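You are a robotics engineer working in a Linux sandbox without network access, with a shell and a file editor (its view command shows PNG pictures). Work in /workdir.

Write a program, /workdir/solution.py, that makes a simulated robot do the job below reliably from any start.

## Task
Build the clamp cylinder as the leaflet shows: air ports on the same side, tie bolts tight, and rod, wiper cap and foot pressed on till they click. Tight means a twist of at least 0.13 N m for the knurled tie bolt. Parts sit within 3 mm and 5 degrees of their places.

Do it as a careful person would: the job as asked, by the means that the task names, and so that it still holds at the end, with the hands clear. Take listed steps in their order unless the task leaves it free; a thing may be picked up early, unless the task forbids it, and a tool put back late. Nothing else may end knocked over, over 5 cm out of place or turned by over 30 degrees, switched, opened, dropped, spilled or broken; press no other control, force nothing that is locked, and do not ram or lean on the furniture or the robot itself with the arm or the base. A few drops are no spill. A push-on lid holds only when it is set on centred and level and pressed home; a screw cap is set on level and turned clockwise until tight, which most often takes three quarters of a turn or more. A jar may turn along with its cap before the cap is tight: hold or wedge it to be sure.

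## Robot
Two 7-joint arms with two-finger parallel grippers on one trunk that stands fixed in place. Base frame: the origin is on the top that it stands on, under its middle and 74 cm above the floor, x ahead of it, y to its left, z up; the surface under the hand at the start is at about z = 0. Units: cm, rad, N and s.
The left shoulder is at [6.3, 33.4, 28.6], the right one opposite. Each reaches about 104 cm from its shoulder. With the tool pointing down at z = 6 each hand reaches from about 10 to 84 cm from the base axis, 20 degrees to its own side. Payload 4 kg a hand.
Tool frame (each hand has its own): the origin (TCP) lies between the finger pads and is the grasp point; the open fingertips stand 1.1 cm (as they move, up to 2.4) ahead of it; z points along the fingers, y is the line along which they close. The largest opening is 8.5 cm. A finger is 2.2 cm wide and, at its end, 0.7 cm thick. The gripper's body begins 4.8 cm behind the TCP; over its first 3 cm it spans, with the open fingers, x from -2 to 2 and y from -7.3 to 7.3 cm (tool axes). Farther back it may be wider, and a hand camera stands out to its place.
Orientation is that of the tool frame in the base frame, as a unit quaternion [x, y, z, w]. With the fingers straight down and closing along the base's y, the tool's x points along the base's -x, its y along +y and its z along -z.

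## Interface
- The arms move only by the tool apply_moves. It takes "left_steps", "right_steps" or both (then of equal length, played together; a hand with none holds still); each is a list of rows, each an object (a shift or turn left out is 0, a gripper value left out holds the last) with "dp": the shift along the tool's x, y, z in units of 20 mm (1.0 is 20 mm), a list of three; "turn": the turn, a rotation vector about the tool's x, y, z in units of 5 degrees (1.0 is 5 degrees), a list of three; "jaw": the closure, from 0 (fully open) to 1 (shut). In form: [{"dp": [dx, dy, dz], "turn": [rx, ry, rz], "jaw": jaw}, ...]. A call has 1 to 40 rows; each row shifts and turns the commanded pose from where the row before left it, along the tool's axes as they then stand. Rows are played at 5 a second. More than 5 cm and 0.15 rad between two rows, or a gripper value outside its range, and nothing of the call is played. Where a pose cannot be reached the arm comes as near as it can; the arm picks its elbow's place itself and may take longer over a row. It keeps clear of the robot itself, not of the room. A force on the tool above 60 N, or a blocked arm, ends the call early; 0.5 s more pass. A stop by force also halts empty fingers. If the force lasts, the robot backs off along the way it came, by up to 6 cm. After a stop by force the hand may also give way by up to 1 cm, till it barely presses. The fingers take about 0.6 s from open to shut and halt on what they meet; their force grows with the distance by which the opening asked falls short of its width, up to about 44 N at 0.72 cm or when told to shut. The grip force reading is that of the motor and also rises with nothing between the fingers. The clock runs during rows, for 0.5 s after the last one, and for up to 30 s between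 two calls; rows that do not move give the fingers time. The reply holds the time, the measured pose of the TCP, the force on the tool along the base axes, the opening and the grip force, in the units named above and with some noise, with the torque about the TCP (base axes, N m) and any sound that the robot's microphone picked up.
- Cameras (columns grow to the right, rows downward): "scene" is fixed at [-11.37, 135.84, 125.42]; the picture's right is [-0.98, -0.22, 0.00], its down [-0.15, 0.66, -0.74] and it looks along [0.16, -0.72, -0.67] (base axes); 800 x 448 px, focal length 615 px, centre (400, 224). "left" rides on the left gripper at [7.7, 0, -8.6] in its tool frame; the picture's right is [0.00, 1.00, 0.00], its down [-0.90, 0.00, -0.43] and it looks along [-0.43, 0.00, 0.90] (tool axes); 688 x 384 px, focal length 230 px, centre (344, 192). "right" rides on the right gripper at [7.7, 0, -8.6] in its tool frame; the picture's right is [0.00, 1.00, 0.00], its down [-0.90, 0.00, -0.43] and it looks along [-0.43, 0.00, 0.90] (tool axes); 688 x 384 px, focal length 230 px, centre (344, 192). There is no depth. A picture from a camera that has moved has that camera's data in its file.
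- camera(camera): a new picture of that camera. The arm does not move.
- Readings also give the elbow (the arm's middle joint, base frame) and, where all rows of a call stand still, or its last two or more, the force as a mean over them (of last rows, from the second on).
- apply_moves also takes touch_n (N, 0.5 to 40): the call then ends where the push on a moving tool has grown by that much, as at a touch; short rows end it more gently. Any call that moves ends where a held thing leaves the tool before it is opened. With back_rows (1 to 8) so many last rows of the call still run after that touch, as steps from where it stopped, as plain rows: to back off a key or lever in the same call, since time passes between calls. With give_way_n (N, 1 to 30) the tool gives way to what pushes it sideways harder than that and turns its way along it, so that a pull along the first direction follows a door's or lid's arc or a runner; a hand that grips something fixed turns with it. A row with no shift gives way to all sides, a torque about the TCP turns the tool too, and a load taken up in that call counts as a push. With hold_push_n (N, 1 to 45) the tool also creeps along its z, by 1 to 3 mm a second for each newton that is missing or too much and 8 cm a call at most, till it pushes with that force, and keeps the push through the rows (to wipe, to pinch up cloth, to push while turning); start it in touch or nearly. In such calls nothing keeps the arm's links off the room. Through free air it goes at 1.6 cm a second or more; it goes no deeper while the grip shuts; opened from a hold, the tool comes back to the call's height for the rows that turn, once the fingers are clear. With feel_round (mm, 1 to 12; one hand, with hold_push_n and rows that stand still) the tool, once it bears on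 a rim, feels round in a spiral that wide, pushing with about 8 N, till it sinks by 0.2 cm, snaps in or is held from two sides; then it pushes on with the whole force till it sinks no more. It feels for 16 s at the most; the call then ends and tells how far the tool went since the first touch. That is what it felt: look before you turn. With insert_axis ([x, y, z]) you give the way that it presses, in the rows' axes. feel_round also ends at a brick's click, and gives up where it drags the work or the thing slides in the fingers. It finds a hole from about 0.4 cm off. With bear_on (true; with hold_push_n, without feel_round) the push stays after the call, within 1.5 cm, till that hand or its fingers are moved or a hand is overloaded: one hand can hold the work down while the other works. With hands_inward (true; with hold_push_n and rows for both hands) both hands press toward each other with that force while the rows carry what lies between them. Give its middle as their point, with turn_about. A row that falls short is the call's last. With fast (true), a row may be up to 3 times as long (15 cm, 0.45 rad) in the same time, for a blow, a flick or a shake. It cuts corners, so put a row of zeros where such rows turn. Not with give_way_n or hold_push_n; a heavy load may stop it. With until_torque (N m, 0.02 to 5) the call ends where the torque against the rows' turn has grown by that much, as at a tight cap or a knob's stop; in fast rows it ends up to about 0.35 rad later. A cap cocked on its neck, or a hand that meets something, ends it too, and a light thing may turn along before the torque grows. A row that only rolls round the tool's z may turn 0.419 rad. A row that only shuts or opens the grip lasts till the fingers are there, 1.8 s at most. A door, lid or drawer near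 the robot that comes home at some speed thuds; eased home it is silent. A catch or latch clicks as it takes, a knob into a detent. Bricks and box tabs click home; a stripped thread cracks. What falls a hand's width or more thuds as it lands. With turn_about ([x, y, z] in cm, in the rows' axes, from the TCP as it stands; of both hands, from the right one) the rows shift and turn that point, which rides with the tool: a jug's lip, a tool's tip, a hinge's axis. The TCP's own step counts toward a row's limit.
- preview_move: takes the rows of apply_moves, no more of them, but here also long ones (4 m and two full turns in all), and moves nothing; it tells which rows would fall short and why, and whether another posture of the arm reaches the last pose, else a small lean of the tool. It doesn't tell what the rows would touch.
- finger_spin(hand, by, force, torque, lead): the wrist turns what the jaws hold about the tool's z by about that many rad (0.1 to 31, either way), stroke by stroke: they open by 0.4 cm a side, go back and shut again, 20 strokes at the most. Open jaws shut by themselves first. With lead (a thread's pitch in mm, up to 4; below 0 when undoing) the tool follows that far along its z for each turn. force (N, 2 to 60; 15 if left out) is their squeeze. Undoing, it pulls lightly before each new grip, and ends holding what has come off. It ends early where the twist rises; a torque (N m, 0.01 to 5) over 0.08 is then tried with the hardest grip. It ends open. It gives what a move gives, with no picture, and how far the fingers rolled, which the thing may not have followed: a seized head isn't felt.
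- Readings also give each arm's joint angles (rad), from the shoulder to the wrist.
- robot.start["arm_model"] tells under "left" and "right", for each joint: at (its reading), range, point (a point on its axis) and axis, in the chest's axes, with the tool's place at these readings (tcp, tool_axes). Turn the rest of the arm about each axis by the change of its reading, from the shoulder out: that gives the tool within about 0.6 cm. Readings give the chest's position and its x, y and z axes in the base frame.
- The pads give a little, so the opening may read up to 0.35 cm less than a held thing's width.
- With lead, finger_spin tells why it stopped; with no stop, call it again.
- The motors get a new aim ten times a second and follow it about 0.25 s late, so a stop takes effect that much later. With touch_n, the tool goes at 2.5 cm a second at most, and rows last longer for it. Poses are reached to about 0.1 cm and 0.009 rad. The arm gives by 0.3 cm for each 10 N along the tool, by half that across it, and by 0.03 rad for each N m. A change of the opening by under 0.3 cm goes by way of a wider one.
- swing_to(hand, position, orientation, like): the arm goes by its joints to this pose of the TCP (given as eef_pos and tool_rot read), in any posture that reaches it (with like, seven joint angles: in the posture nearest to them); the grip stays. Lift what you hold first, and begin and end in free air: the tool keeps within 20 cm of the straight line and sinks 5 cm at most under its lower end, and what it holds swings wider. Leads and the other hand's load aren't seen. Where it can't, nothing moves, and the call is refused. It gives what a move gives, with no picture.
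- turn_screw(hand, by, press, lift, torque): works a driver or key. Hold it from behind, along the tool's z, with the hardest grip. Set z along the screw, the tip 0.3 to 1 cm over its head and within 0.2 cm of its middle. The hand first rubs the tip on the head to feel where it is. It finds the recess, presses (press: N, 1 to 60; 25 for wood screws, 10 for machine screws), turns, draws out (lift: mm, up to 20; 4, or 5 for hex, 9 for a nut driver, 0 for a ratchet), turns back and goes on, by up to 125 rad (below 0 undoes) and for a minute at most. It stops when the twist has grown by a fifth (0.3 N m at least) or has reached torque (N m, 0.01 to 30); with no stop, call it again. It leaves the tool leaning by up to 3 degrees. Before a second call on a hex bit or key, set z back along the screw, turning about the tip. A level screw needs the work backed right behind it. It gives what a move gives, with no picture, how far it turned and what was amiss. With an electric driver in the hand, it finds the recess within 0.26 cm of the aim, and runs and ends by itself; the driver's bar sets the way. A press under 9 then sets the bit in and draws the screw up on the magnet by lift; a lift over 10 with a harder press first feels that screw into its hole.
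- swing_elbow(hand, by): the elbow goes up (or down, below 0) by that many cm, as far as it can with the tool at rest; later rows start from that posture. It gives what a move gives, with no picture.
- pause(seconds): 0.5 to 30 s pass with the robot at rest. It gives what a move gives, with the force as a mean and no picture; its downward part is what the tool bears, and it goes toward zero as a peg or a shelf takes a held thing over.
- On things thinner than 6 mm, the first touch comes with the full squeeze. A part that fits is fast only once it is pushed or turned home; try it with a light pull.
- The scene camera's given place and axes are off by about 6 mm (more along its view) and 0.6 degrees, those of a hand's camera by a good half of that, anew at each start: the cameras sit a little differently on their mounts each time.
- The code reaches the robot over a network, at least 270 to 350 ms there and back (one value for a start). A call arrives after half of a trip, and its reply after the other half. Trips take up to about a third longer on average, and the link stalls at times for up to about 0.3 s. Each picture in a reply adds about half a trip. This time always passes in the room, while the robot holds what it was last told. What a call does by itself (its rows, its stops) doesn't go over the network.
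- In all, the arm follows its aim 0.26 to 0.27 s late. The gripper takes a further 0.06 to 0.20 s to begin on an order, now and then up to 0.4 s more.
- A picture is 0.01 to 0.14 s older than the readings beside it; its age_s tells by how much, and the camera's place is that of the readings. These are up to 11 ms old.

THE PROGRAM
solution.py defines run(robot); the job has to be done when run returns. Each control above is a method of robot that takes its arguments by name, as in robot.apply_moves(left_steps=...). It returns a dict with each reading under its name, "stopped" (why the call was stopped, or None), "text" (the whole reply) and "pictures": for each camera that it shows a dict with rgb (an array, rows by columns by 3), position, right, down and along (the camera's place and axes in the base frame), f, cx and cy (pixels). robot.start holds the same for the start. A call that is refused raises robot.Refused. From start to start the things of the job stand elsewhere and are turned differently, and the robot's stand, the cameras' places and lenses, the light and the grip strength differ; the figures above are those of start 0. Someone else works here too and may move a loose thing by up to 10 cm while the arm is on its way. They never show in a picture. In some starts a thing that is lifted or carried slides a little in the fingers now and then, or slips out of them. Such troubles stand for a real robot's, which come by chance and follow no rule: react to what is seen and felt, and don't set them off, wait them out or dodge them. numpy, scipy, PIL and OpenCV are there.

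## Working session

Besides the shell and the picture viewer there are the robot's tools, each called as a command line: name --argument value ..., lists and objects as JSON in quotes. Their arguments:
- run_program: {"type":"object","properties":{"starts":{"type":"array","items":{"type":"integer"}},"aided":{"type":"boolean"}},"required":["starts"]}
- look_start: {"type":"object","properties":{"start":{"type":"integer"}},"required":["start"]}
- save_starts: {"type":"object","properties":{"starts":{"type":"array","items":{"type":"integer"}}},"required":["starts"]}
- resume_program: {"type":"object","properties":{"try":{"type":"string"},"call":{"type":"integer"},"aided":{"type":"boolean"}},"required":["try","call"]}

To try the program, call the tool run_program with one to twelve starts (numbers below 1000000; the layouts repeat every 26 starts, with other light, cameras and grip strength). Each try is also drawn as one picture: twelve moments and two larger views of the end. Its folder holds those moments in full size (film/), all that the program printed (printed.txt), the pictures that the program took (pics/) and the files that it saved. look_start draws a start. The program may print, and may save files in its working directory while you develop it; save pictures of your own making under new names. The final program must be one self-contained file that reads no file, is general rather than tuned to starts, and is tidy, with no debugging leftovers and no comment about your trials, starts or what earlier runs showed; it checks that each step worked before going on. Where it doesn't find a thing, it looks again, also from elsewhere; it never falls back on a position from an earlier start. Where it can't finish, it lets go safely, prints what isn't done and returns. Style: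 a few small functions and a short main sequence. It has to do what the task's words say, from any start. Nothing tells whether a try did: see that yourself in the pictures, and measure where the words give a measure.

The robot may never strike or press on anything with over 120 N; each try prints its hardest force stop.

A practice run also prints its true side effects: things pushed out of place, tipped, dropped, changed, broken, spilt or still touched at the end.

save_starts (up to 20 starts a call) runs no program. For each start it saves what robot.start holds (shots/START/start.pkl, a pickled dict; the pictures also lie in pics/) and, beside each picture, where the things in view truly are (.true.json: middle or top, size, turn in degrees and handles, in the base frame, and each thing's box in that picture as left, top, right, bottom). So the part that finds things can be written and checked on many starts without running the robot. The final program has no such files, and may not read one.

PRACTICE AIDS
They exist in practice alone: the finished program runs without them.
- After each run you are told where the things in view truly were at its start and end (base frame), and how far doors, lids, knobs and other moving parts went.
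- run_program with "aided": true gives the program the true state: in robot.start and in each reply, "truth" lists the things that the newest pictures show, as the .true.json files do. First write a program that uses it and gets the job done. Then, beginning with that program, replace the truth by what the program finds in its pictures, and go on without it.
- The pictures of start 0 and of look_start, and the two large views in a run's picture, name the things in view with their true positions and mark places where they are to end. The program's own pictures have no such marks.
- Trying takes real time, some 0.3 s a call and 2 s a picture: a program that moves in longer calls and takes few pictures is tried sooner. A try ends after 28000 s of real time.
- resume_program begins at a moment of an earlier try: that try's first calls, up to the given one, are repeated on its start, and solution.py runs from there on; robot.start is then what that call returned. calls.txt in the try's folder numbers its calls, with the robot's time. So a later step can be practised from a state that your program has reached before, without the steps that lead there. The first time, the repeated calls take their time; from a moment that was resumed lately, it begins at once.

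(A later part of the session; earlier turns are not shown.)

```bash
cd /workdir; cat src/f_steps.py
```

```text
# ---------------------------------------------------------------- handling parts

@dataclass(frozen=True)
class Step:
    """One step of the leaflet. Heights are those of the part's bottom over the bench."""
    kind: Kind
    gates: tuple            # where it has to enter something on its way down
    seat: float
    release: float = None   # where the hand has to let it slide, as the rod would meet the palm
    click: bool = False     # whether it has to be pressed home till it clicks
    corner: float = None    # direction of a bolt's hole, from the air port


ROD_TOP, ROD_SHOULDER = 20.7, 19.3
STROKE = 96
OPEN_ROOM = 1.6
TIGHT = .16


@dataclass
class Pose:
    """A way for a hand to get at something: it hovers, and from there goes straight to its goal."""
    arm: Arm
    yaw: float
    tilt: float
    goal: np.ndarray = field(compare=False)
    hover: np.ndarray = field(compare=False)
    cost: float = field(compare=False)

    def resembles(self, other):
        turn = abs(self.tilt - other.tilt) + abs(wrap(self.yaw - other.yaw)) / 5
        return self.arm is other.arm and turn < 6 and apart(self.goal, other.goal) < 6


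def best_possible(bench, poses):
    """The cheapest of these poses that the robot can get to, with the other hand out of its way."""
    refused = []
    for pose in sorted(poses, key=lambda pose: pose.cost):
        if pose.cost < np.inf and len(refused) < 25 and not any(map(pose.resembles, refused)):
            bench.make_way(pose.arm)
            way = bench.route(pose.arm, pose.hover, pose.yaw, pose.tilt)
            if pose.arm.can_follow(way + line(way[-1], (pose.goal, way[-1][1]))):
                return pose
            refused.append(pose)
    for arm in {pose.arm: None for pose in refused}:
        bench.make_way(arm)
        arm.unwind()
    raise Setback('a place is out of reach')


def go_to(bench, poses):
    """Brings a hand to hover for the best of these poses, and gives that pose."""
    pose = best_possible(bench, poses)
    bench.travel(pose.arm, pose.hover, pose.yaw, pose.tilt)
    return pose


def axis_of(bench, step):
    return bench.centre + (0 if step.corner is None else HOLE_PITCH * np.sqrt(2) * heading(bench.port + step.corner))


def grip_pose(part, yaw, tilt):
    """Where the TCP stands to grip a part; leaning fingers take it with their lower corners."""
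    point, side = part.pos + part.kind.tips * UP, 0
    if tilt:
        point, side = at_height(part.pos - .3 * heading(yaw), max(part.kind.tips - .3, .1)), FINGER_WIDTH / 2
    return point - pointing(yaw, tilt).apply([side, 0, finger_length(part.kind.width)])


def awkwardness(arm, posts, gap, pos, yaw, tilt=0, sweep=0):
    """The cost of a pose of the hand, which may then turn by sweep either way; infinite where it can't be had."""
    winding = abs(arm.winding(pos, yaw)) + sweep
    if winding > WRIST_RANGE or not arm.reaches(pos, pointing(yaw, tilt)):
        return np.inf
    out, across = apart(pos, arm.shoulder), apart(pos, arm.shoulder * [1, -1, 1])
    strain = (winding / WRIST_RANGE) ** 2 + out / 30 + 2 * max(out - 60, 0) + max(20 - across, 0)
    strain += max(20 - arm.leeway(pos, pointing(yaw, tilt)), 0) / 4
    return crowding(posts, gap, pos, pointing(yaw, tilt)) + strain


def fitting_yaw(bench, arm, step, turn=None):
    """The best yaw for the hand that fits a part, and its cost. turn is the hand's yaw less the part's port."""
    kind, axis = step.kind, axis_of(bench, step)
    yaws, sweep = np.arange(0, 360, 90 if any(part.kind is BOLT for part in bench.fitted) else 15), 0
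    if step.corner is not None:
        yaws, sweep = step.corner + np.array([0, 180]), STROKE / 2
    elif kind is FRONT_CAP:
        yaws = np.array([turn])
    lift, posts = kind.tips + finger_length(kind.width), np.vstack([bench.posts(but=arm.part), ROBOT_POSTS])
    posts = posts[np.linalg.norm(posts[:, :2] - bench.centre[:2], axis=1) > 4.5]
    if not arm.reaches(at_height(axis, max(step.gates[0], ROD_TOP * (sweep > 0)) + HEAD_ROOM + lift), pointing(0)):
        return 0, np.inf
    pos = at_height(axis, (step.release or step.seat) + lift)
    costs = {yaw: awkwardness(arm, posts, kind.width + 1.1, pos, yaw, 0, sweep) + abs(wrap(yaw - arm.yaw)) / 400
             for yaw in bench.port + yaws}
    return min(costs.items(), key=lambda item: item[1])


def grips(bench, part, step):
    """The ways to grip a standing part for a step."""
    kind, posts = part.kind, np.vstack([bench.posts(but=part), ROBOT_POSTS])
    for arm in bench.arms:
        fitting = None if kind is FRONT_CAP else fitting_yaw(bench, arm, step)[1]
        for yaw in range(0, 360, 10):
            upright = fitting or fitting_yaw(bench, arm, step, yaw - part.port)[1]
            for tilt in (0, 10, 18, 25, 31, 37) if kind.racked is None else (0,):
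                goal = grip_pose(part, yaw, tilt)
                hover = goal - pointing(yaw, tilt).apply([0, 0, kind.height - kind.tips + kind.radius + 3])
                cost = awkwardness(arm, posts, kind.width + OPEN_ROOM, goal, yaw, tilt) + (8 + tilt / 5 if tilt else upright)
                effort = min(abs(wrap(yaw - arm.yaw)), 10) / 30 + min(apart(arm.pos, part.pos), 20) / 40
                yield Pose(arm, yaw, tilt, goal, hover, cost + effort)


def approach(bench, part, step):
    """Brings a hand over a standing part, following it if it is not where it was; gives the hand's pose."""
    room, part.unsure = bench.room_for(part.kind, but=part), True
    near, far = (2.5, 14) if part.kind.racked is None else (1.2, 1.2)
    for _ in range(5):
        pose, expected = go_to(bench, grips(bench, part, step)), part.pos
        if not locate(pose.arm.look(), part, room, near):
            bench.travel(pose.arm, at_height(part.pos, part.top + 24), pose.yaw, pose.tilt)
            if not locate(pose.arm.look(), part, room, far):
                break
        elif apart(part.pos, expected) < 1.2 and (
                part.kind is not FRONT_CAP or pose in sorted(grips(bench, part, step), key=lambda pose: pose.cost)[:6]):
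            return pose
    raise bench.doubt(part, 'is not where it was seen')


def lean_of(part, yaw):
    """The tilt at which a tool with this yaw points down the part's axis."""
    return np.degrees(np.arctan2(-part.axis @ heading(yaw), part.axis[2]))


def close_on(part, pose, width):
    """Takes the hand from where it hovers to its goal, and shuts it on a part of this width."""
    arm, hover = pose.arm, pose.arm.pos
    if arm.move(pose.goal + .15 * UP, .5, gap=width + OPEN_ROOM, touch_n=6):
        arm.settle(pose.goal)
        arm.set_gap(0)
    if abs(arm.gap - width) > .45:
        arm.set_gap(width + OPEN_ROOM)
        arm.move(hover)
        raise Setback(f'the {part.kind.name} was missed by the fingers')
    arm.part, arm.width, arm.slant = part, width, pose.tilt - lean_of(part, pose.yaw)
    arm.hold = arm.rot.inv().apply(part.pos - arm.pos) * [1, 0, 1]
    part.port -= arm.yaw


def pick_up(bench, part, step):
    """Grips a standing part and lifts it; gives the arm that holds it."""
    pose = approach(bench, part, step)
    arm, hover, pose.goal = pose.arm, pose.arm.pos, grip_pose(part, pose.yaw, pose.tilt)
    close_on(part, pose, part.kind.width)
    if part.kind.racked is not None:
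        bench.holes.append(Part(part.kind, part.pos))
    arm.move(hover if pose.tilt else arm.pos + 6 * UP, 2)
    return arm


def release(arm):
    """Lets go of the held part where it is, and draws the hand back."""
    part, load = arm.part, arm.load(arm.pos, arm.rot)
    part.pos, part.axis, part.port = load.pos, load.axis, part.port + arm.yaw
    arm.let_go()
    arm.move(arm.pos - arm.aim.apply([0, 0, 6]))


def put_down(bench, arm, lean=0):
    """Sets the held part down on a free spot of the bench, upright or leaning by so much."""
    part, tilt, poses = arm.part, np.clip(arm.slant + lean, *TILTS), []
    posts = np.vstack([bench.posts(but=part), ROBOT_POSTS])
    covered = np.vstack([posts, cell_posts(~bench.bare, 0)])
    load = arm.load(0, pointing(0, tilt))
    height = -load.rims[..., 2].min()
    for radius, azimuth, turn in product(range(29, 48, 3), range(-70, 71, 5), range(-80, 81, 40)):
        goal, yaw = at_height(arm.shoulder + radius * heading(azimuth), height), azimuth + 180 + turn
        room = level_room(goal + about('z', yaw).apply(load.spheres[:, :3]), covered).min() - part.kind.radius
        cost = sum(awkwardness(arm, posts, arm.width + 1.1, goal, yaw, t) for t in {tilt, np.clip(lean, *TILTS)})
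        cost += max(7 - room, 0) ** 2 + max(28 - arm.leeway(goal, pointing(0)), 0) / 2 + apart(goal, part.pos) / 30
        poses.append(Pose(arm, yaw, tilt, goal, goal + 2 * UP, cost))
    arm.lower(go_to(bench, poses).goal + arm.aim.apply(arm.hold) - .6 * UP, .25, 4)
    release(arm)


def put_back(bench, arm):
    """Sticks the held part into a free hole of the rack that one of its kind came from."""
    part, poses = arm.part, []
    posts = np.vstack([bench.posts(but=part), ROBOT_POSTS])
    for hole, yaw in product(bench.holes, range(0, 360, 15)):
        if hole.kind is part.kind and all(other is part or apart(other.pos, hole.pos) > 1.5 for other in bench.loose):
            goal = hole.pos - pointing(yaw, arm.slant).apply(arm.hold)
            cost = awkwardness(arm, posts, arm.width + 1.1, goal, yaw, arm.slant)
            poses.append(Pose(arm, yaw, arm.slant, goal, goal + (RACK_TOP + HEAD_ROOM - part.kind.rest) * UP, cost))
    hole = go_to(bench, poses).goal + arm.aim.apply(arm.hold)
    arm.lower(feel_in(arm, hole, RACK_TOP, .6, .5) - .3 * UP, .3, 5)
    release(arm)


# ---------------------------------------------------------------- parts that have fallen

def look_round(bench, point, distance):
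    """Pictures of a point from three sides."""
    views, posts = [], np.vstack([bench.posts(), ROBOT_POSTS])
    for _ in range(3):
        poses = []
        for arm, yaw, tilt, side in product(bench.arms, range(0, 360, 30), (0, 25), (-.5, .5)):
            ray = pointing(yaw, tilt).apply(unit([-.2, side, 1]))
            pos = point - distance * ray - pointing(yaw, tilt).apply(arm.mount[3:])
            cost = awkwardness(arm, posts, arm.gap, pos, yaw, tilt) + max(28 - apart(pos, arm.shoulder), 0)
            cost += min(apart(arm.pos, pos), 30) / 10 + abs(wrap(yaw - arm.yaw)) / 90
            cost += sum(np.exp(8 * unit(point - view.eye) @ ray - 5) for view in views)
            poses.append(Pose(arm, yaw, tilt, pos, pos, cost))
        views.append(go_to(bench, poses).arm.look())
    return views


def stands(part):
    """Whether a part stands as it does when it waits for its turn."""
    kind = part.kind
    sway = np.linalg.norm(part.axis - UP) * max(kind.radius, kind.height / 2)
    return sway < .5 and abs(part.at(kind.belly[1])[2] - kind.rest - kind.belly[1]) < .5


def inspect(bench, part):
    """Finds out where and how a part lies, from afar and then from near; tells whether it stands."""
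    kind, views, point = part.kind, [], at_height(part.pos, part.kind.height / 3)
    for distance, span in ((42, 25), (25, 4)):
        views += look_round(bench, point, distance)
        found = find_pose(bench.clues(views, kind), kind, spread_out(bench.inside, 1) & cells_near(part.at(kind.belly[1]), span))
        if not found:
            raise bench.doubt(part, 'is not to be seen')
        part.pos, part.axis, point = found.pos, found.axis, found.at(kind.height / 2)
    return stands(part)


def next_lean(kind, slant):
    """The least lean at which a part held at this slant can be let go; None if there is none."""
    if kind.height > 12 and abs(slant) < -TILTS[0]:
        return 0
    leans = [0] + [60, -60] * (kind.height < 6) + [90, -90]
    return next((lean for lean in leans if TILTS[0] <= slant + lean <= TILTS[1]), None)


def put_away(bench, arm):
    """Leaves the held part as nearly upright as the grip allows, if it can be in its hole in the rack."""
    lean = next_lean(arm.part.kind, arm.slant)
    if arm.part.kind.racked is not None and not lean:
        with suppress(Setback):
            put_back(bench, arm)
        lean = 90 if arm.slant < -12 else -90
    if arm.part:
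        put_down(bench, arm, lean)


def rescue_grips(bench, part):
    """The ways to grip a fallen part by its belly."""
    kind, posts = part.kind, np.vstack([bench.posts(but=part), ROBOT_POSTS])
    (width, station), ground = kind.belly, part.rims[..., 2].min()
    tip = finger_length(width)
    for arm, yaw, tilt in product(bench.arms, bearing(part.axis) + np.arange(0, 360, 15), range(-60, 36, 5)):
        rot, slant = pointing(yaw, tilt), tilt - lean_of(part, yaw)
        lean = next_lean(kind, slant)
        if lean is not None and abs(part.axis @ heading(yaw + 90)) < .06:
            goal = part.at(station) - rot.apply([0, 0, tip - .9])
            corner = goal + rot.apply([np.sign(tilt) * FINGER_WIDTH / 2, 0, tip])
            goal = goal + max(ground + .15 - corner[2], 0) * UP
            cost = awkwardness(arm, posts, width + OPEN_ROOM, goal, yaw, tilt) + (tilt ** 2 + slant ** 2) / 2000
            yield Pose(arm, yaw, tilt, goal, goal - rot.apply([0, 0, width / 2 + 4]), cost + abs(lean) / 5)


def stand_up(bench, part):
    """Looks at a part that may have fallen, and turns it over till it stands as it should."""
    kind = part.kind
    for _ in range(5):
        if inspect(bench, part):
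            return
        pose = go_to(bench, rescue_grips(bench, part))
        close_on(part, pose, kind.belly[0])
        pose.arm.move(pose.arm.pos + 5 * (part.axis if part.axis[2] > .7 else UP), 1)
        put_away(bench, pose.arm)
    raise Setback(f'the {kind.name} could not be stood up')


def search(bench, kind):
    """The part of this kind to take next; if none is known, looks over the whole bench from ever other places."""
    shifts = [-5, 5, 0]
    while not (parts := [part for part in bench.loose if part.kind is kind]):
        if not shifts:
            raise Failure(f'the {kind.name} was not found')
        views = bench.survey(shifts.pop())
        if kind in bench.missing() and kind is not FRONT_CAP:
            found = find_pose(bench.clues(views, kind), kind, spread_out(bench.inside, 1))
            bench.loose += [found] if found else []
    return min(parts, key=lambda part: (not part.unsure, apart(part.pos, bench.centre)))


# ---------------------------------------------------------------- fitting parts

def take(bench, step):
    """Takes up a part for a step in an upright grip; gives the arm that holds it."""
    part = search(bench, step.kind)
    if part.unsure and part.kind is not FRONT_CAP:
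        stand_up(bench, part)
    for _ in range(3):
        arm = pick_up(bench, part, step)
        if abs(arm.tilt) < 3:
            return arm
        put_down(bench, arm)
    raise Setback(f'no upright grip on the {step.kind.name}')


def feel_in(arm, axis, z, depth, span):
    """Lowers the held part through a gate at height z by light touches, shifting it till it goes in."""
    steps = np.arange(-span, span + .001, .02)
    shifts = np.stack(np.meshgrid(steps, steps, [0]), -1).reshape(-1, 3)
    chance = 1 / (1 + (shifts ** 2).sum(1) / .1 ** 2)
    if arm.bottom[2] > z + .7:
        arm.lower(at_height(axis, z + .4), .5, 5)
    for _ in range(24):
        aim = axis + shifts[chance.argmax()]
        if arm.lower(at_height(aim, z - depth - .2), .15, 3.5) < z - depth + .15:
            return aim
        for tried in aim, arm.bottom:
            chance *= 1 - .6 * np.exp(-np.linalg.norm((axis + shifts - tried)[:, :2], axis=1) ** 2 / (2 * .07 ** 2))
        arm.move(arm.pos + .35 * UP)
    raise Setback(f'the {arm.part.kind.name} would not go in')


def thread_on(arm, axis, step):
    """Lowers the held part through its gates to its seat, or to where the hand has to let it slide."""
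    end, aim = step.release or step.seat, axis
    for gate in step.gates:
        aim = feel_in(arm, axis, gate, min(.5, gate - end), .3)
    if arm.lower(at_height(aim, end - (0 if step.release else .3)), .3, 5) > end + .3:
        feel_in(arm, aim, arm.bottom[2], arm.bottom[2] - end - .15, .15)


def insert(bench, arm, step):
    """Carries the held part to the fixture and leaves it in its place. Once in its first gate it may slide there."""
    part, axis = arm.part, axis_of(bench, step)
    yaw = fitting_yaw(bench, arm, step, -part.port)[0]
    bench.travel(arm, at_height(axis, step.gates[0] + HEAD_ROOM) - pointing(yaw).apply(arm.hold), yaw)
    arm.hold[2] -= height_error(arm.look(), Part(part.kind, arm.bottom, part.port + arm.yaw), -1.4, .3)
    try:
        thread_on(arm, axis, step)
    except Setback:
        if arm.part or arm.bottom[2] > step.gates[0] - .3:
            raise
    if step.corner is not None:
        arm.part = part
        start_thread(bench, arm, step)
    bench.loose.remove(part)
    bench.fitted.append(Part(part.kind, at_height(axis, step.seat), bench.port))
    arm.let_go()


def press(arm, part, force):
    """Presses on the top of a fitted part with the fingertips."""
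    inner, outer = part.kind.tubes[-1][:2]
    gap = max(inner + outer - .7, 1.9) if inner else 0
    top = at_height(part.pos, part.top + finger_length(gap))
    arm.move(at_height(top, max(arm.pos[2], top[2] + 1.6)))
    arm.set_gap(gap)
    arm.move(at_height(top, max(top[2] - 1.5, (ROD_TOP - 4.3) * (part.top > 7.5))), .2, touch_n=force)
    arm.move(arm.pos + 1.2 * UP)


def press_home(arm, part):
    for force in (18, 28, 38):
        press(arm, part, force)
        if arm.clicked:
            return
    raise Setback(f'the {part.kind.name} did not click')


def look_at_work(bench, arm):
    arm.move(at_height(arm.pos, max(part.top for part in bench.fitted) + 6))
    return arm.look()


def check_seat(bench, arm, step):
    """Looks whether the part that was let go lies on its seat, and helps it down if it does not."""
    part = bench.fitted[-1]
    for _ in range(3):
        if not height_error(look_at_work(bench, arm), part, -.2, (step.release or step.seat) - step.seat + 1.5):
            return
        press(arm, part, 10)
    raise Setback(f'the {part.kind.name} does not lie on its seat')


def square_cap(bench, arm):
    """Turns the front cap till its port and its holes stand over those of the rear cap."""
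    cap = bench.fitted[-1]
    for _ in range(4):
        seen = Part(FRONT_CAP, cap.pos)
        pin_down(look_at_work(bench, arm), seen)
        error = wrap(bench.port - seen.port)
        if abs(error) < 1.2:
            return
        if arm.move(grip_pose(cap, arm.yaw, 0), .5, gap=FRONT_CAP.width + 1.1, touch_n=6):
            arm.set_gap(0)
            arm.aim = pointing(arm.yaw + np.clip(error, -45, 45))
            arm.move(arm.pos)
            arm.set_gap(FRONT_CAP.width + 1.1)
    raise Setback('the air ports are not in line')


# ---------------------------------------------------------------- the tie bolts

def strokes(bench, arm, step, count):
    """Runs a bolt down with the fingers, stroke by stroke."""
    pos = at_height(axis_of(bench, step), 16.4 + finger_length(BOLT.width))
    turn = [{'turn': [0, 0, STROKE / 20]}] * 4
    back = [{'turn': [0, 0, -STROKE / 20]}] * 4
    for _ in range(count // 3):
        arm.move(pos, gap=2.5)
        arm.play(([{'jaw': jaw(BOLT.width - .4)}] + turn + [{'jaw': jaw(2.5)}] + back) * 3)


def start_thread(bench, arm, step):
    """Gives the held bolt its first turns, and tries with a light pull whether the thread has taken."""
    arm.set_gap(2.5)
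    arm.aim = pointing(round((arm.yaw - bench.port) / 45) * 45 + bench.port + STROKE / 2)
    strokes(bench, arm, step, 9)
    arm.set_gap(0)
    if arm.move(arm.pos + UP, .15, touch_n=5):
        raise Setback('a tie bolt has not taken')


def twist(arm, pos, yaw, angle, torque):
    """One stroke with the hardest grip; tells whether the twist has reached the torque."""
    arm.aim = pointing(yaw + angle / 2)
    arm.move(pos)
    arm.set_gap(0)
    reached = not arm.play([{'turn': [0, 0, 1]}] * round(angle / 5), until_torque=torque)
    arm.set_gap(2.5)
    arm.aim = pointing(arm.yaw)
    return reached


def tighten(bench, step):
    """Turns a bolt till the twist is enough; gives the arm, the place and the yaw of the grip."""
    arm = min(bench.arms, key=lambda arm: fitting_yaw(bench, arm, step)[1] + min(apart(arm.pos, bench.centre), 20) / 10)
    yaw, pos = fitting_yaw(bench, arm, step)[0], at_height(axis_of(bench, step), 16.3 + finger_length(BOLT.width))
    bench.make_way(arm)
    arm.set_gap(2.8)
    bench.travel(arm, pos + 2 * UP, yaw)
    if not arm.move(pos, .5, touch_n=6):
        raise Setback('the fingers met something at a tie bolt')
    if not any(twist(arm, pos, yaw, STROKE, TIGHT) for _ in range(10)):
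        raise Setback('a tie bolt does not get tight')
    return arm, pos, yaw


def tighten_hard(bench, step):
    """Tightens a bolt, and adds a margin as far as the fingers can."""
    twist(*tighten(bench, step), 40, 1.5 * TIGHT)
```

```bash
cd /workdir; cat src/c_view.py
```

```text
# ---------------------------------------------------------------- pictures

# Colours relative to the mat: the range of log(red/green), of log(blue/green) and of log(brightness).
COLOURS = {
    'mat': ((-.06, .07), (-.04, .04), (-1.0, .5)),
    'yellow': ((.24, .5), (-1.3, -.42), (-.5, .6)),
    'blue': ((-.55, -.1), (.4, .85), (-.5, .4)),
    'red': ((.75, 1.6), (-.1, .3), (-.9, .4)),
    'metal': ((.18, .29), (.07, .18), (.1, 1.3)),
    'steel': ((.17, .32), (-.02, .18), (-.5, 1.3)),
    'black': ((.15, .28), (.06, .18), (-1.6, -.28)),
    'bronze': ((.24, .38), (-.3, -.07), (-.35, .8)),
    'glare': ((.12, .3), (-.2, .04), (.5, 1.3)),
    'olive': ((.18, .38), (-.28, -.08), (-1.6, .5)),
    'wood': ((.37, .52), (-.28, -.07), (-.4, .4)),
}
COLOUR_SLACK = np.array([.05, .05, .12], np.float32)
FINGER_ROW = 228
CELL = .4
GRID = np.stack(np.meshgrid(np.arange(-14, 72, CELL), np.arange(-90, 90, CELL), indexing='ij'), -1)


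class View:
    """A picture from a hand camera, with the pose of the hand."""

    def __init__(self, arm, picture):
        self.arm, self.pos, self.axes = arm, arm.pos, arm.rot.as_matrix()
        self.focal, self.centre = picture['f'], np.array([picture['cx'], picture['cy']]) - .5
        self.rgb = rgb = np.asarray(picture['rgb'], np.float32)
        green = (rgb[..., 1] > 1.1 * rgb[..., 0]) & (rgb[..., 1] > 1.05 * rgb[..., 2]) & (rgb[..., 1] > 40)
        log = np.log(rgb + 8) - np.log(np.median(rgb[green] if green.any() else rgb[0], 0) + 8)
        self.tint = np.dstack([log[..., 0] - log[..., 1], log[..., 2] - log[..., 1], log.mean(2)])
        self.masks = {}

    @property
    def eye(self):
        return self.pos + self.axes @ self.arm.mount[3:]

    @property
    def look(self):
        return self.axes @ cv2.Rodrigues(self.arm.mount[:3])[0][:, 2]

    def project(self, points, mount=None):
        mount = self.arm.mount if mount is None else mount
        local = (points - self.pos - self.axes @ mount[3:]) @ (self.axes @ cv2.Rodrigues(mount[:3])[0])
        return local[..., :2] / np.maximum(local[..., 2:], .1) * self.focal + self.centre

    def mask(self, colours):
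        """How well each pixel has one of the named colours, from 0 to 1."""
        for name in set(colours.split()) - set(self.masks):
            low, high = np.array(COLOURS[name], np.float32).T
            excess = (self.tint - np.clip(self.tint, low, high)) / COLOUR_SLACK
            self.masks[name] = np.exp(-.5 * (excess ** 2).sum(2))
        return np.max([self.masks[name] for name in colours.split()], 0)

    def plan(self, colours, z):
        """The colour mask as seen from above at height z, on the grid of the bench."""
        pixels = self.project(np.dstack([GRID, np.full(GRID.shape[:2], z)]))
        return sample(self.mask(colours)[:FINGER_ROW], pixels)


def cells_near(point, radius):
    return np.linalg.norm(GRID - point[:2], axis=2) < radius


def sample(image, pixels):
    return cv2.remap(image, np.clip(pixels, -9, 9999).astype(np.float32), None, cv2.INTER_LINEAR)


def likeness(view, marks):
    """For each place on the bench, how well the picture shows these rings of colour round it."""
    steps = np.arange(-16, 17) * CELL
    radius = np.hypot(steps, steps[:, None])
    score = 1.0
    for colours, z, inner, outer, share in marks:
        ring = ((radius >= inner) & (radius <= outer)).astype(np.float32)
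        score = score * np.clip(cv2.filter2D(view.plan(colours, z), -1, ring / ring.sum(), borderType=0) / share, 0, 1.1)
    return score


def peaks(score, least):
    """The local maxima of a score over the bench, as (score, place), best first."""
    score = ndimage.gaussian_filter(score, 1)
    cells = np.argwhere((score == ndimage.maximum_filter(score, 7)) & (score > least))
    return sorted(((score[i, j], GRID[i, j]) for i, j in cells), key=lambda peak: -peak[0])


# ---------------------------------------------------------------- edge fitting
# An outline is an array (n, 2, 3): points on edges, each with a second point a little farther along its edge.

def circle(radius, z, centre=(0, 0)):
    count = int(np.clip(radius * 24, 14, 48))
    turn = np.linspace(0, 2 * np.pi, count, endpoint=False)[:, None] + [0, .01]
    return np.stack([centre[0] + radius * np.cos(turn), centre[1] + radius * np.sin(turn), 0 * turn + z], -1)


def rectangle(half_x, half_y, z):
    run = np.linspace(-.85, .85, 14)[:, None] + [0, .001]
    one = np.ones_like(run)
    sides = [(one, run), (-one, run), (run, one), (run, -one)]
    return np.vstack([np.stack([x * half_x, y * half_y, one * z], -1) for x, y in sides])


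def corner_circles(radius, z, half_x, half_y):
    return np.vstack([circle(radius, z, (x, y)) for x in (-half_x, half_x) for y in (-half_y, half_y)])


def unhidden(outline, tubes, eye):
    """The part of an outline that is not hidden from the eye by tubes (inner, outer, bottom, top)."""
    ray = eye - outline[:, 0]
    ray /= np.linalg.norm(ray, axis=1, keepdims=True)
    path = outline[:, :1] + ray[:, None] * np.geomspace(.1, 16, 60)[:, None]
    r, z = np.hypot(path[..., 0], path[..., 1]), path[..., 2]
    hidden = np.any([(r >= inner) & (r < outer) & (z > bottom) & (z < top) for inner, outer, bottom, top in tubes], (0, 2))
    return outline[~hidden]


def normals(pixels):
    along = pixels[..., 1, :] - pixels[..., 0, :]
    return along[..., ::-1] * [-1, 1] / np.linalg.norm(along, axis=-1, keepdims=True)


def contrast(view, points, across):
    """The step in colour across an edge at these pixels, from 0 to 1."""
    step = sample(view.rgb, points + .7 * across) - sample(view.rgb, points - .7 * across)
    step = np.linalg.norm(step, axis=-1)
    inside = (points > 1).all(-1) & (points < np.array(view.rgb.shape[1::-1]) - 2).all(-1)
    return inside * step / (step + 35)


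def match(view, outlines):
    """For each of several outlines (m, n, 2, 3), how well it lies on the edges of the picture."""
    pixels = view.project(outlines)
    return contrast(view, pixels[:, :, 0], normals(pixels)).mean(1)


def snap(view, pixels, reach):
    """For each point of a projected outline, the best edge near it: its place, normal and weight."""
    across, steps = normals(pixels), np.arange(-reach, reach + .01, .2)
    strength = contrast(view, pixels[:, :1] + across[:, None] * steps[:, None], across[:, None])
    strength = ndimage.gaussian_filter1d(strength, 1.5, mode='nearest')
    best = (strength * (1 - .25 * (steps / reach) ** 2)).argmax(1)
    weight = strength[np.arange(len(best)), best] * (best > 0) * (best < len(steps) - 1)
    return pixels[:, 0] + across * steps[best, None], across, weight


def fit_edges(views, draw, guess, spread, reaches=(2.5, 1.6, 1.6)):
    """The parameters, about spread from the guess, for which the outlines that draw projects lie on edges."""
    offset = np.zeros(len(guess))
    for reach in reaches:
        edges = [snap(view, pixels, reach) for view, pixels in zip(views, draw(guess + offset * spread))]
        place, across, weight = (np.concatenate(column) for column in zip(*edges))

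        def misfit(trial):
            return ((np.vstack(draw(guess + trial * spread))[:, 0] - place) * across).sum(1)

        start = misfit(offset)
        slope = np.stack([(misfit(offset + step) - start) * 100 for step in np.eye(len(guess)) / 100], 1)
        change, scale = 0 * offset, reach
        for _ in range(8):
            trust = slope.T * weight ** 2 / (1 + ((start + slope @ change) / scale) ** 2)
            change = -np.linalg.solve(trust @ slope + .5 * np.eye(len(guess)), trust @ start + .5 * offset)
            scale = max(scale / 2, reach / 5)
        offset += change
    return guess + offset * spread


def placed(outline, rot, pos):
    return outline @ rot.as_matrix().T + pos


def seek(view, outline, span, step=.08):
    """The level shift, up to span, that best puts an outline on the edges of the picture."""
    steps = np.arange(-span, span + .001, step)
    shifts = np.stack(np.meshgrid(steps, steps, [0]), -1).reshape(-1, 3)
    return shifts[match(view, outline + shifts[:, None, None]).argmax()]


# ---------------------------------------------------------------- finding parts

FIXTURE_OUTLINE = np.vstack([rectangle(3.5, 3.5, 2.6), rectangle(6, 6.6, .7), corner_circles(.565, .92, 5.1, 5.7)])
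CAP_OUTLINE = np.vstack([rectangle(3.5, 3.5, 2.2), corner_circles(.42, 2.2, HOLE_PITCH, HOLE_PITCH)])


def agreed(views, marks):
    """The likeness on which the best two views agree, unless another view shows mat in place of the first ring."""
    scores = np.sort([likeness(view, marks) for view in views], 0)
    denial = np.max([likeness(view, [('mat', *marks[0][1:4], 1)]) for view in views], 0)
    return np.sqrt(scores[-1] * scores[-2]) * np.clip(2.4 - 3.5 * denial, 0, 1)


def square_pose(view, outline, pos, span):
    """The place and turn, near pos, at which an outline with corners best lies on the picture's edges."""
    poses = [(pos + seek(view, placed(outline, about('z', yaw), pos), span, span / 5), yaw) for yaw in range(0, 180, 3)]
    return poses[match(view, np.array([placed(outline, about('z', yaw), pos) for pos, yaw in poses])).argmax()]


def port_side(views, pos, yaw):
    """Of the four sides of an end cap, the one with the air port: a brass nipple with a blue collar."""
    def shows(colours, radius, side):
        points = pos + 1.6 * UP + radius * heading(side) + np.linspace(-.3, .3, 5)[:, None] * heading(side + 90)
        return sum(sample(view.mask(colours), view.project(points[None])).mean() for view in views)

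    return max(yaw + np.arange(0, 360, 90), key=lambda side: shows('blue', 4.85, side) * (shows('yellow', 4.2, side) + .2))


def outline_of(part, eye):
    """The edges of a part that can be seen from the eye, about its own bottom."""
    if part.kind is FRONT_CAP:
        return placed(CAP_OUTLINE, about('z', part.port), 0)
    edges = [circle(radius, z) for inner, outer, bottom, top in part.kind.tubes
             for radius, z in ((outer, top), (outer, bottom), (inner, top)) if radius and z + part.pos[2] > part.kind.sunk]
    return unhidden(np.vstack(edges), part.kind.tubes, eye - part.pos)


def refine(view, part, span):
    """Moves a part's place, by up to span, to where the picture shows its edges."""
    outline = outline_of(part, view.eye)
    start = part.pos + seek(view, outline + part.pos, span)

    def shape(x):
        return placed(outline, about('z', x[2]), [x[0], x[1], start[2]])

    spread = np.array([.2, .2, 3 if part.kind is FRONT_CAP else .01])
    x = fit_edges([view], lambda x: [view.project(shape(x))], np.r_[start[:2], 0], spread)
    part.pos, part.port = at_height(x, start[2]), part.port + x[2]


def pin_down(view, part):
    """Works out the exact place of a part that is roughly known, and for the front cap its turn."""
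    if part.kind is FRONT_CAP:
        part.pos, yaw = square_pose(view, CAP_OUTLINE, part.pos, .6)
        part.port = port_side([view], part.pos, yaw)
    refine(view, part, .64)


def locate(view, part, room, span):
    """Finds a part in a picture, in the given cells within span of where it was, and tells whether it is there."""
    near = np.clip(1 - (np.linalg.norm(GRID - part.pos[:2], axis=2) / span / 2) ** 2, 0, 1)
    sightings = peaks(likeness(view, part.kind.marks_at_rest) * room * near, .42)
    sightings = [place for _, place in sightings if apart(place, part.pos) < span]
    if sightings:
        part.pos, part.axis = at_height(sightings[0], part.kind.rest), UP
        pin_down(view, part)
    return bool(sightings)


def height_error(view, part, low, high):
    """How much higher a part's top is than thought, between low and high; 0 unless the picture clearly shows it."""
    outline, shifts = outline_of(part, view.eye), np.arange(low, high, .05)
    top = outline[outline[:, 0, 2] > outline[:, 0, 2].max() - .01] + part.pos
    scores = match(view, top + shifts[:, None, None, None] * UP)
    return shifts[scores.argmax()] if scores.max() > 1.2 * scores[np.abs(shifts) < .22].max() else 0


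def calibrate(views, centre, yaw):
    """Fits the fixture's place and turn, and with them the cameras' places on the hands."""
    arms = list({view.arm: None for view in views})

    def draw(x):
        outline = placed(FIXTURE_OUTLINE, about('z', x[2]), at_height(x, 0))
        return [view.project(outline, x[3:].reshape(-1, 6)[arms.index(view.arm)]) for view in views]

    guess = np.r_[centre[:2], yaw, np.ravel([arm.mount for arm in arms])]
    spread = np.array([1, 1, 3] + [.01, .01, .01, .4, .4, .6] * len(arms))
    x = fit_edges(views, draw, guess, spread, (8, 6, 5, 4, 3, 2, 1.6, 1.6))
    for arm, mount in zip(arms, x[3:].reshape(-1, 6)):
        arm.mount = mount
    return at_height(x, 0), x[2]



# ---------------------------------------------------------------- parts in any pose

def silhouette(view, solids):
    """A window of the picture, and which of its pixels are covered by the hulls of these sets of points."""
    pixels, size = view.project(solids), view.rgb.shape[1::-1]
    low = np.clip(pixels.min((0, 1)), 0, np.subtract(size, 1)).astype(int)
    high = np.clip(pixels.max((0, 1)) + 2, low + 1, size).astype(int)
    cover = np.zeros((high - low)[::-1], np.uint8)
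    for solid in np.clip((pixels - low) * 16, -1e5, 1e5).astype(np.int32):
        cv2.fillConvexPoly(cover, cv2.convexHull(solid), 1, shift=4)
    return np.s_[low[1]:high[1], low[0]:high[0]], cover


def covered(view, *things):
    """The pixels that lie on or next to these things, each made of solids."""
    image = np.zeros(view.rgb.shape[:2], np.uint8)
    for window, cover in (silhouette(view, solids) for solids in things):
        image[window] |= cover
    return cv2.dilate(image, np.ones((5, 5)))


def evidence(view, kind, parts, fixture, rack):
    """For each pixel: up to 1 where it has the colours of the kind and nothing else explains them, -1 on the mat."""
    like, wood = view.mask(kind.colours), view.mask('wood')
    size = int(2 * (kind.radius + 1.2) * view.focal / max(view.eye[2] - kind.height, 12)) | 1
    disc = cv2.getStructuringElement(cv2.MORPH_ELLIPSE, (size, size))
    large = cv2.dilate((cv2.filter2D(view.mask('mat wood'), -1, disc / disc.sum()) < .1).astype(np.uint8), disc)
    explained = np.max([covered(view, *(part.rims for part in parts)), covered(view, rack) * wood,
                        (large | covered(view, fixture)) * view.mask('steel black glare')], 0)
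    clues = (like - explained).clip(0) - np.maximum(view.mask('mat'), wood / 3) * (1 - like)
    clues[FINGER_ROW:] = 0
    return clues


def support(clues, part):
    """How far the evidence speaks for a part in this pose: as an area, and as a share of it in the second best view."""
    total, shares, rims = 0, [], part.rims
    for view, image in clues.items():
        window, cover = silhouette(view, rims)
        pixels = float((image[window] * cover).sum())
        total += pixels * ((rims.mean((0, 1)) - view.eye) @ view.look / view.focal) ** 2
        shares.append(pixels / max(cover.sum(), 1))
    return total, sorted(shares)[-2]


def posed(kind, belly, axis):
    """A part with its belly at a point, but neither sunk nor afloat. Of a plain tube the upper end is the top."""
    axis = unit(axis) * (-1 if len(kind.tubes) == 1 and axis[2] < 0 else 1)
    part = Part(kind, belly - kind.belly[1] * axis, axis=axis, unsure=True)
    lowest = part.rims[..., 2].min()
    part.pos[2] += (0 if lowest < .4 else min(lowest, RACK_TOP + 1.5)) - lowest
    return part


def polish(clues, part, spread, rounds):
    """Improves a pose by trying ever smaller changes."""
    random, kind, best = np.random.default_rng(0), part.kind, support(clues, part)[0]
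    for scale in np.geomspace(spread, .03, rounds):
        shift, swing = random.normal(0, scale, (2, 3)) * random.permutation([[1], [random.random() < .3]])
        trial = posed(kind, part.at(kind.belly[1]) + shift, part.axis + 2 * swing / max(kind.height, 3))
        if (score := support(clues, trial)[0]) >= best:
            part, best = trial, score
    return part


def contour(kind, eye):
    """The rims and flanks of a part that can be seen from the eye, in the part's own frame."""
    edges = [circle(outer, z) for _, outer, *ends in kind.tubes for z in ends]
    for _, outer, bottom, top in kind.tubes:
        spread = np.degrees(np.arccos(min(outer / np.hypot(*eye[:2]), 1)))
        heights = np.arange(bottom + .15, top, .25)[:, None, None] + [[0], [.01]]
        edges += [outer * heading(bearing(eye) + side) + heights * UP for side in (-spread, spread)]
    return unhidden(np.vstack(edges), [(0, outer - .02, bottom, top) for _, outer, bottom, top in kind.tubes], eye)


def sharpen(views, part):
    """Moves a part in any pose a little, to where the pictures show its edges."""
    kind, rot = part.kind, Rot.align_vectors(part.axis, UP)[0]
    outlines = [contour(kind, rot.inv().apply(view.eye - part.pos)) - kind.belly[1] * UP for view in views]

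    def draw(x):
        return [view.project(placed(outline, rot * Rot.from_rotvec([*x[3:], 0]), x[:3])) for view, outline in zip(views, outlines)]

    x = fit_edges(views, draw, np.r_[part.at(kind.belly[1]), 0, 0], np.array([.4, .4, .6, .12, .12]), (2.5, 2, 1.6, 1.6))
    return posed(kind, x[:3], (rot * Rot.from_rotvec([*x[3:], 0])).apply(UP))


def find_pose(clues, kind, room):
    """A part of this kind in whatever pose, with its belly over the given cells; None if the pictures show none."""
    heights = np.arange(.5, kind.height + RACK_TOP + 1, .8)
    places = np.stack([np.dstack([GRID, np.full(GRID.shape[:2], z)]) for z in heights])
    solid = np.array([sum(sample(image, view.project(layer)) for view, image in clues.items()) for layer in places])
    solid = ndimage.gaussian_filter(solid, kind.belly[0] / 4 / np.array([.8, CELL, CELL])) * room
    seeds = (solid == ndimage.maximum_filter(solid, 5)) & (solid > .7)
    seeds = places[seeds][np.argsort(-solid[seeds])[:6]]
    axes = np.random.default_rng(0).normal(size=(400, 3))
    trials = [sorted((posed(kind, seed, axis) for axis in axes), key=lambda part: support(clues, part))[-3:] for seed in seeds]
    trials = [polish(clues, part, 1, 150) for best in trials for part in best]
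    if trials:
        part = polish(clues, max(trials, key=lambda part: support(clues, part)), .4, 600)
        return sharpen(list(clues), part) if support(clues, part)[1] > .2 else None
```

```bash
cd /workdir; ls runs/018_start17 runs/018_start17/film | head -30; for s in 17; do grep -v " lower \|cannot\| stock " runs/018_start$s/trace.txt | cut -c1-190 | tail -60; done; cat dev/wrap.py
```

```text
runs/018_start17:
calls.txt
film
film.png
log2.pkl
pics
printed.txt
solution.py
trace.txt

runs/018_start17/film:
00_0s.png
01_33s.png
02_72s.png
03_105s.png
04_165s.png
05_205s.png
06_255s.png
07_318s.png
08_400s.png
09_527s.png
10_656s.png
11_772s.png
  455.8    go look_round left 150 0 [35.69 18.2  32.38] cost 3.1
  460.5    go look_round left 180 0 [45.05 52.85 32.38] cost 5.4
  467.9    go look_round left 0 25 [32.15 53.15 29.52] cost 8.0
  467.9   pose cylinder barrel 3 [46.68 33.55  5.07] tilt 1.1 az -95 TRUE (array([ 0.02,  0.05, -0.07]), 0) cpu 5
  480.1    go look_round left 240 25 [39.05 42.04 18.94] cost 3.9
  487.1    go look_round left 120 0 [35.69 30.28 19.13] cost 3.9
  491.4    go look_round left 150 25 [55.17 41.19 18.94] cost 4.9
  491.4   pose cylinder barrel 6 [46.72 33.63  5.02] tilt 0.1 az 24 TRUE (array([-0.02, -0.03, -0.02]), 0) cpu 5
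  501.5   locate cylinder barrel left -180 0 True [46.71 33.62  0.  ] moved 0.0  TRUE d=[-0.01 -0.02] z=[0.0, 10.0] yaw=6.0 tilt=0
  511.4   held left gap 5.59 28.9 hold [-0.08 -0.   10.43]
  515.2   in hand -195 z 22.15 err -0.3 TRUE d=[ 0.05 -0.05] z=[22.1, 32.2] yaw=-6.0 tilt=1
  534.2   seat -195 z 2.6 err 0 TRUE d=[-0.1  -0.02] z=[2.6, 12.6] yaw=-4.0 tilt=0
  534.2 == front end cap 
  540.3   locate front end cap left -90 0 True [52.84 45.09  0.  ] moved 0.4 228.4 TRUE d=[-0.34 -0.49] z=[0.0, 3.9] yaw=-41.0 tilt=0
  551.4   held left gap 3.31 28.6 hold [ 0.03 -0.    4.78]
  555.9   in hand -138 z 22.16 err 0 TRUE d=[-0.51 -0.02] z=[22.1, 26.1] yaw=-90.0 tilt=0
  575.9   cap 179.8 TRUE d=[-0.62 -0.05] z=[12.2, 16.1] yaw=-90.0 tilt=0
  575.9 == bronze bush 
  584.1   locate bronze bush left -240 0 True [38.39  9.33  0.  ] moved 0.1  TRUE d=[ 0.01 -0.03] z=[0.0, 3.2] yaw=-65.0 tilt=0
  593.5   held left gap 2.59 29.4 hold [-0.01 -0.    4.91]
  596.5   in hand -240 z 22.14 err 0 TRUE d=[ 0.02 -0.02] z=[22.1, 25.4] yaw=-65.0 tilt=1
  615.3   seat -240 z 13.7 err 0 TRUE d=[ 0.   -0.02] z=[13.7, 16.9] yaw=-65.0 tilt=0
  615.3 == knurled tie bolt 225
  621.2   locate knurled tie bolt left -240 0 True [ 37.   -10.49   0.  ] moved 0.2  TRUE d=[-0.   -0.01] z=[0.0, 15.4] yaw=-90.0 tilt=0
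  629.9   held left gap 1.76 28.8 hold [-0.    0.   16.25]
  629.9 INJECT BOLT
  634.5    play left 1 {} [37.56 -8.94 22.35] -239.9 gap 2.88 0.1 F [0.7, -0.6, 0.3] Mz -0.02 thud 
  634.5 PRINT the knurled tie bolt slipped out of the fingers
  647.7    go look_round right 180 0 [ 37.72 -27.17  34.53] cost 1.9
  655.8    go look_round left 240 25 [27.95 11.17 31.29] cost 4.7
  666.2    go look_round left 30 25 [17.34  0.96 31.29] cost 6.4
  666.2   pose knurled tie bolt 3 [44.68 -5.34  0.7 ] tilt 88.5 az 61 TRUE (array([-0.08, -0.06, -0.1 ]), 87) cpu 6
  685.8    go look_round right 180 0 [ 41.87 -16.13  15.14] cost 3.1
  690.9    go look_round right 270 25 [33.47 -1.79 14.98] cost 4.2
  695.2    go look_round right 330 25 [ 36.   -13.28  14.98] cost 7.3
  695.2   pose knurled tie bolt 6 [44.72 -5.35  0.7 ] tilt 88.5 az 62 TRUE (array([-0.12, -0.05, -0.1 ]), 87) cpu 6
  714.2    go stand_up right 242 -35 [47.5  -0.18  2.76] cost 59.6
  721.4 PRINT the knurled tie bolt was missed by the fingers
  736.4    go look_round right 240 0 [24.99 -2.61 34.53] cost 3.3
  740.9    play right 13 {} [ 50.19 -26.96  34.32] -149.4 gap 4.38 0.1 F [-0.1, -0.1, 0.1] Mz 0.01  stopped in row 13 (right hand): the arm was blocked (upper arm on some
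  740.9    TRAVEL FAILED right [ 50.39 -27.86  34.53] 210 0 at [ 50.19 -26.96  34.32] -149 [-0.583, 0.731, -1.508, 1.321, -2.409, -1.714, 2.899]
  740.9 PRINT stopped in row 13 (right hand): the arm was blocked (upper arm on something outside); the commanded pose is now the measured one
  746.8    elbow aside right -19 [-34.  41. -85.] [ 50.39 -27.86  34.53]
  746.8    go look_round right 210 0 [ 50.39 -27.86  34.53] cost 1.6
  749.0    play right 8 {} [ 49.88 -26.96  33.68] -149.6 gap 5.35 0.1 F [-0.2, -0.1, 0.5] Mz 0.01  stopped in row 3 (right hand): the arm was blocked (upper arm on somet
  749.0    TRAVEL FAILED right [ 43.3 -33.4  30. ] 180.0 0 at [ 49.88 -26.96  33.68] -150 [-0.588, 0.721, -1.489, 1.347, -2.424, -1.689, 2.899]
  749.0 PRINT stopped in row 3 (right hand): the arm was blocked (upper arm on something outside); the commanded pose is now the measured one
  755.3    elbow aside right -15 [-32.  34. -73.] [ 50.39 -27.86  34.53]
  755.3    go look_round right 210 0 [ 50.39 -27.86  34.53] cost 1.6
  758.5    play right 8 {} [ 49.34 -28.47  31.99] -153.8 gap 6.34 0.1 F [0.0, 0.1, 0.3] Mz -0.02  stopped in row 4 (right hand): the arm was blocked (upper arm on somet
  758.5    TRAVEL FAILED right [ 43.3 -33.4  30. ] 180.0 0 at [ 49.34 -28.47  31.99] -154 [-0.632, 0.616, -1.325, 1.426, -2.541, -1.548, 2.944]
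  758.5 PRINT stopped in row 4 (right hand): the arm was blocked (upper arm on something outside); the commanded pose is now the measured one
  764.7    elbow aside right -15 [-32.  34. -72.] [ 50.39 -27.86  34.53]
  764.7    go look_round right 210 0 [ 50.39 -27.86  34.53] cost 1.7
  767.2    play right 8 {} [ 49.35 -28.62  31.72] -154.5 gap 7.35 0.0 F [-0.1, -0.6, -0.6] Mz 0.0  stopped in row 4 (right hand): the arm was blocked (upper arm on somet
  767.2    TRAVEL FAILED right [ 43.3 -33.4  30. ] 180.0 0 at [ 49.35 -28.62  31.72] -154 [-0.641, 0.656, -1.388, 1.433, -2.487, -1.576, 2.887]
  767.2 PRINT stopped in row 4 (right hand): the arm was blocked (upper arm on something outside); the commanded pose is now the measured one
  769.9 PRINT stopped, as stopped in row 4 (right hand): the arm was blocked (upper arm on something outside); the commanded pose is now the measured one; not done: fit the knurled tie bolt,
  771.5    play right 7 {} [ 49.08 -28.17  32.54] -154.2 gap 8.35 0.1 F [0.1, 0.0, 0.0] Mz -0.01  stopped in row 3 (right hand): the arm was blocked (upper arm on somet
  771.5    TRAVEL FAILED right [ 43.3 -33.4  30. ] 180.0 0 at [ 49.08 -28.17  32.54] -154 [-0.644, 0.654, -1.431, 1.436, -2.464, -1.592, 2.859]


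# ================================================================ DEV WRAPPER
import pickle, time as _time, traceback, functools
np.set_printoptions(suppress=True, precision=2, linewidth=170)
_T = []; _LOG = []; _G = {}
def tr(*a):
    _T.append('%7.1f ' % _G['bench'].arms[0].readings['time'] + ' '.join(str(np.round(x, 2)) if isinstance(x, (float, np.ndarray)) else str(x) for x in a))
def _truth(name, xy, z=None):
    T = [t for t in _G.get('truth', []) if t['name'] == name]
    return min(T, key=lambda t: apart(t['centre'], xy) + (0 if z is None else abs(t['foot_top_z'][0] - z))) if T else None
def _show(name, xy, z=None):
    t = _truth(name, xy, z)
    return t and 'TRUE d=%s z=%s yaw=%s tilt=%s' % (np.round(np.array(t['centre'][:2]) - xy[:2], 2), t['foot_top_z'], t['yaw'], t['tilt'])
def hook(owner, name):
    def deco(f):
        old = globals()[name] if owner is None else getattr(owner, name)
        new = lambda *a, **k: f(old, *a, **k)
        globals().__setitem__(name, new) if owner is None else setattr(owner, name, new)
    return deco
@hook(Bench, '__init__')
def _(old, s, robot): _G['bench'] = s; old(s, robot)
@hook(Arm, 'look')
def _(old, s, tag=None):
    import sys
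    r = s.robot.camera(camera=s.side); _G['truth'] = r.get('truth', []); p = r['pictures'][s.side]
    tag = tag or sys._getframe(2).f_code.co_name
    _LOG.append(dict(tag=tag, side=s.side, pos=s.pos, quat=s.rot.as_quat(), gap=s.gap, mount=s.mount.copy(), truth=_G['truth'], time=s.readings['time'], kind=_G.get('kind'),
                     hold=s.hold if s.part else None, port=s.part.port if s.part else None, pic={k: p[k] for k in ('f', 'cx', 'cy')}))
    return View(s, p)
@hook(Arm, 'play')
def _(old, s, rows, **k):
    try: return old(s, rows, **k)
    finally:
        r = s.readings; heard = r.pop('heard', None)
        if heard or (r['stopped'] and not ('touch_n' in k and 'changed by as' in r['stopped'])) or 'until_torque' in k:
            tr('   play', s.side, len(rows), k, s.pos, round(s.yaw, 1), 'gap', s.gap, r[s.side + '_gripper_force'], 'F', r[s.side + '_force'], 'Mz', r[s.side + '_moment'][2], heard or '', (r['stopped'] or '')[:70])
@hook(Arm, 'lower')
def _(old, s, point, step, touch):
    z = old(s, point, step, touch)
    tr('   lower', round(point[2], 2), '->', round(z, 2), 'aim', (point - _G.get('axis', point))[:2], 'at', (s.bottom - _G.get('axis', point))[:2], 'F', s.readings[s.side + '_force'], 'STOP' if s.readings['stopped'] else '')
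    return z
@hook(Arm, 'can_follow')
def _(old, s, poses):
    ok = old(s, poses)
    if not ok: tr('   cannot', s.side, poses[-1][0], s.robot.preview_move(**{s.side + '_steps': s.rows(poses[::-(len(poses) // 40 + 1)][::-1])})['text'][27:160].replace('\n', ' '))
    return ok
@hook(Bench, 'travel')
def _(old, s, arm, pos, yaw, tilt=0):
    try: old(s, arm, pos, yaw, tilt)
    except Setback: tr('   TRAVEL FAILED', arm.side, pos, yaw, tilt, 'at', arm.pos, round(arm.yaw), arm.readings[arm.side + '_joint angles']); raise
    e = np.array(arm.readings[arm.side + '_elbow']) - arm.shoulder; w = arm.pos - arm.rot.apply([0, 0, 31]) - arm.shoulder
    side = np.cross(w / np.hypot(*w[:2]), e)[2]
    if abs(side) > 12 or abs(arm.joints[2]) > 70: tr('   elbow aside', arm.side, round(side), arm.joints[:3].round(), pos)
@hook(Bench, 'take_stock')
def _(old, s, views, *a):
    old(s, views, *a); tr('stock', len(views), 'missing', [k.name for k in s.missing()], 'centre', s.centre, s.port, np.array(s.arms[0].ends))
@hook(None, 'locate')
def _(old, view, part, room, span):
    was = part.pos; ok = old(view, part, room, span)
    tr('  locate', part.kind.name, view.arm.side, round(view.arm.yaw), round(view.arm.tilt), ok, part.pos, 'moved', round(apart(was, part.pos), 1), round(part.port, 1) if part.kind is FRONT_CAP else '', _show(part.kind.name, part.pos))
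    return ok
@hook(None, 'pick_up')
def _(old, bench, part, step):
    arm = old(bench, part, step); _G.setdefault('grip', arm.readings[arm.side + '_gripper_force']); tr('  held', arm.side, 'gap', arm.gap, arm.readings[arm.side + '_gripper_force'], 'hold', arm.hold); return arm
@hook(None, 'height_error')
def _(old, view, part, low, high):
    e = old(view, part, low, high)
    tr('  in hand' if low < -1 else '  seat', round(view.arm.yaw), 'z', round(part.pos[2], 2), 'err', round(e, 2), _show(part.kind.name, part.pos, part.pos[2]))
    return e
@hook(None, 'pin_down')
def _(old, view, part):
    old(view, part)
    if part.pos[2] > 10: tr('  cap', round(part.port, 1), _show(part.kind.name, part.pos))
@hook(None, 'fit')
def _(old, bench, step):
    _G.update(kind=step.kind.name, axis=axis_of(bench, step))
    if SHORT and step.corner not in (None, 225): return
    tr('==', step.kind.name, step.corner or ''); old(bench, step)
@hook(None, 'strokes')
def _(old, bench, arm, step, count):
    if not (SHORT and count == 12): old(bench, arm, step, count)
@hook(None, 'twist')
def _(old, arm, pos, yaw, angle, torque):
    r = old(arm, pos, yaw, angle, torque)
    if r or angle < 90:
        if AIDED: arm.look('tight')
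        tr('  twist', torque, r, 'turned', round(wrap(yaw + angle / 2 - arm.yaw)), _show(BOLT.name, pos))
    return r
@hook(None, 'persist')
def _(old, bench, action, *a):
    if action.__name__ in ('tighten', 'tighten_hard'):
        if SHORT: return
        tr('==', action.__name__, a[0].corner)
    return old(bench, action, *a)
@hook(Arm, 'unwind')
def _(old, s):
    old(s); tr('unwound', s.side, s.pos, s.joints.round(), s.readings['stopped'] or '')
_run = run
def print(*a):
    import builtins; builtins.print(*a); tr('PRINT', *a)
def run(robot):
    global AIDED
    AIDED = 'truth' in robot.start
    try: _run(robot)
    except Exception: print(traceback.format_exc()[-600:])
    finally:
        open('trace.txt', 'w').write('\n'.join(_T) + '\n'); b = _G['bench']
        pickle.dump(dict(log=_LOG, centre=b.centre, port=b.port, mounts={a.side: a.mount for a in b.arms}), open('log2.pkl', 'wb'))
```

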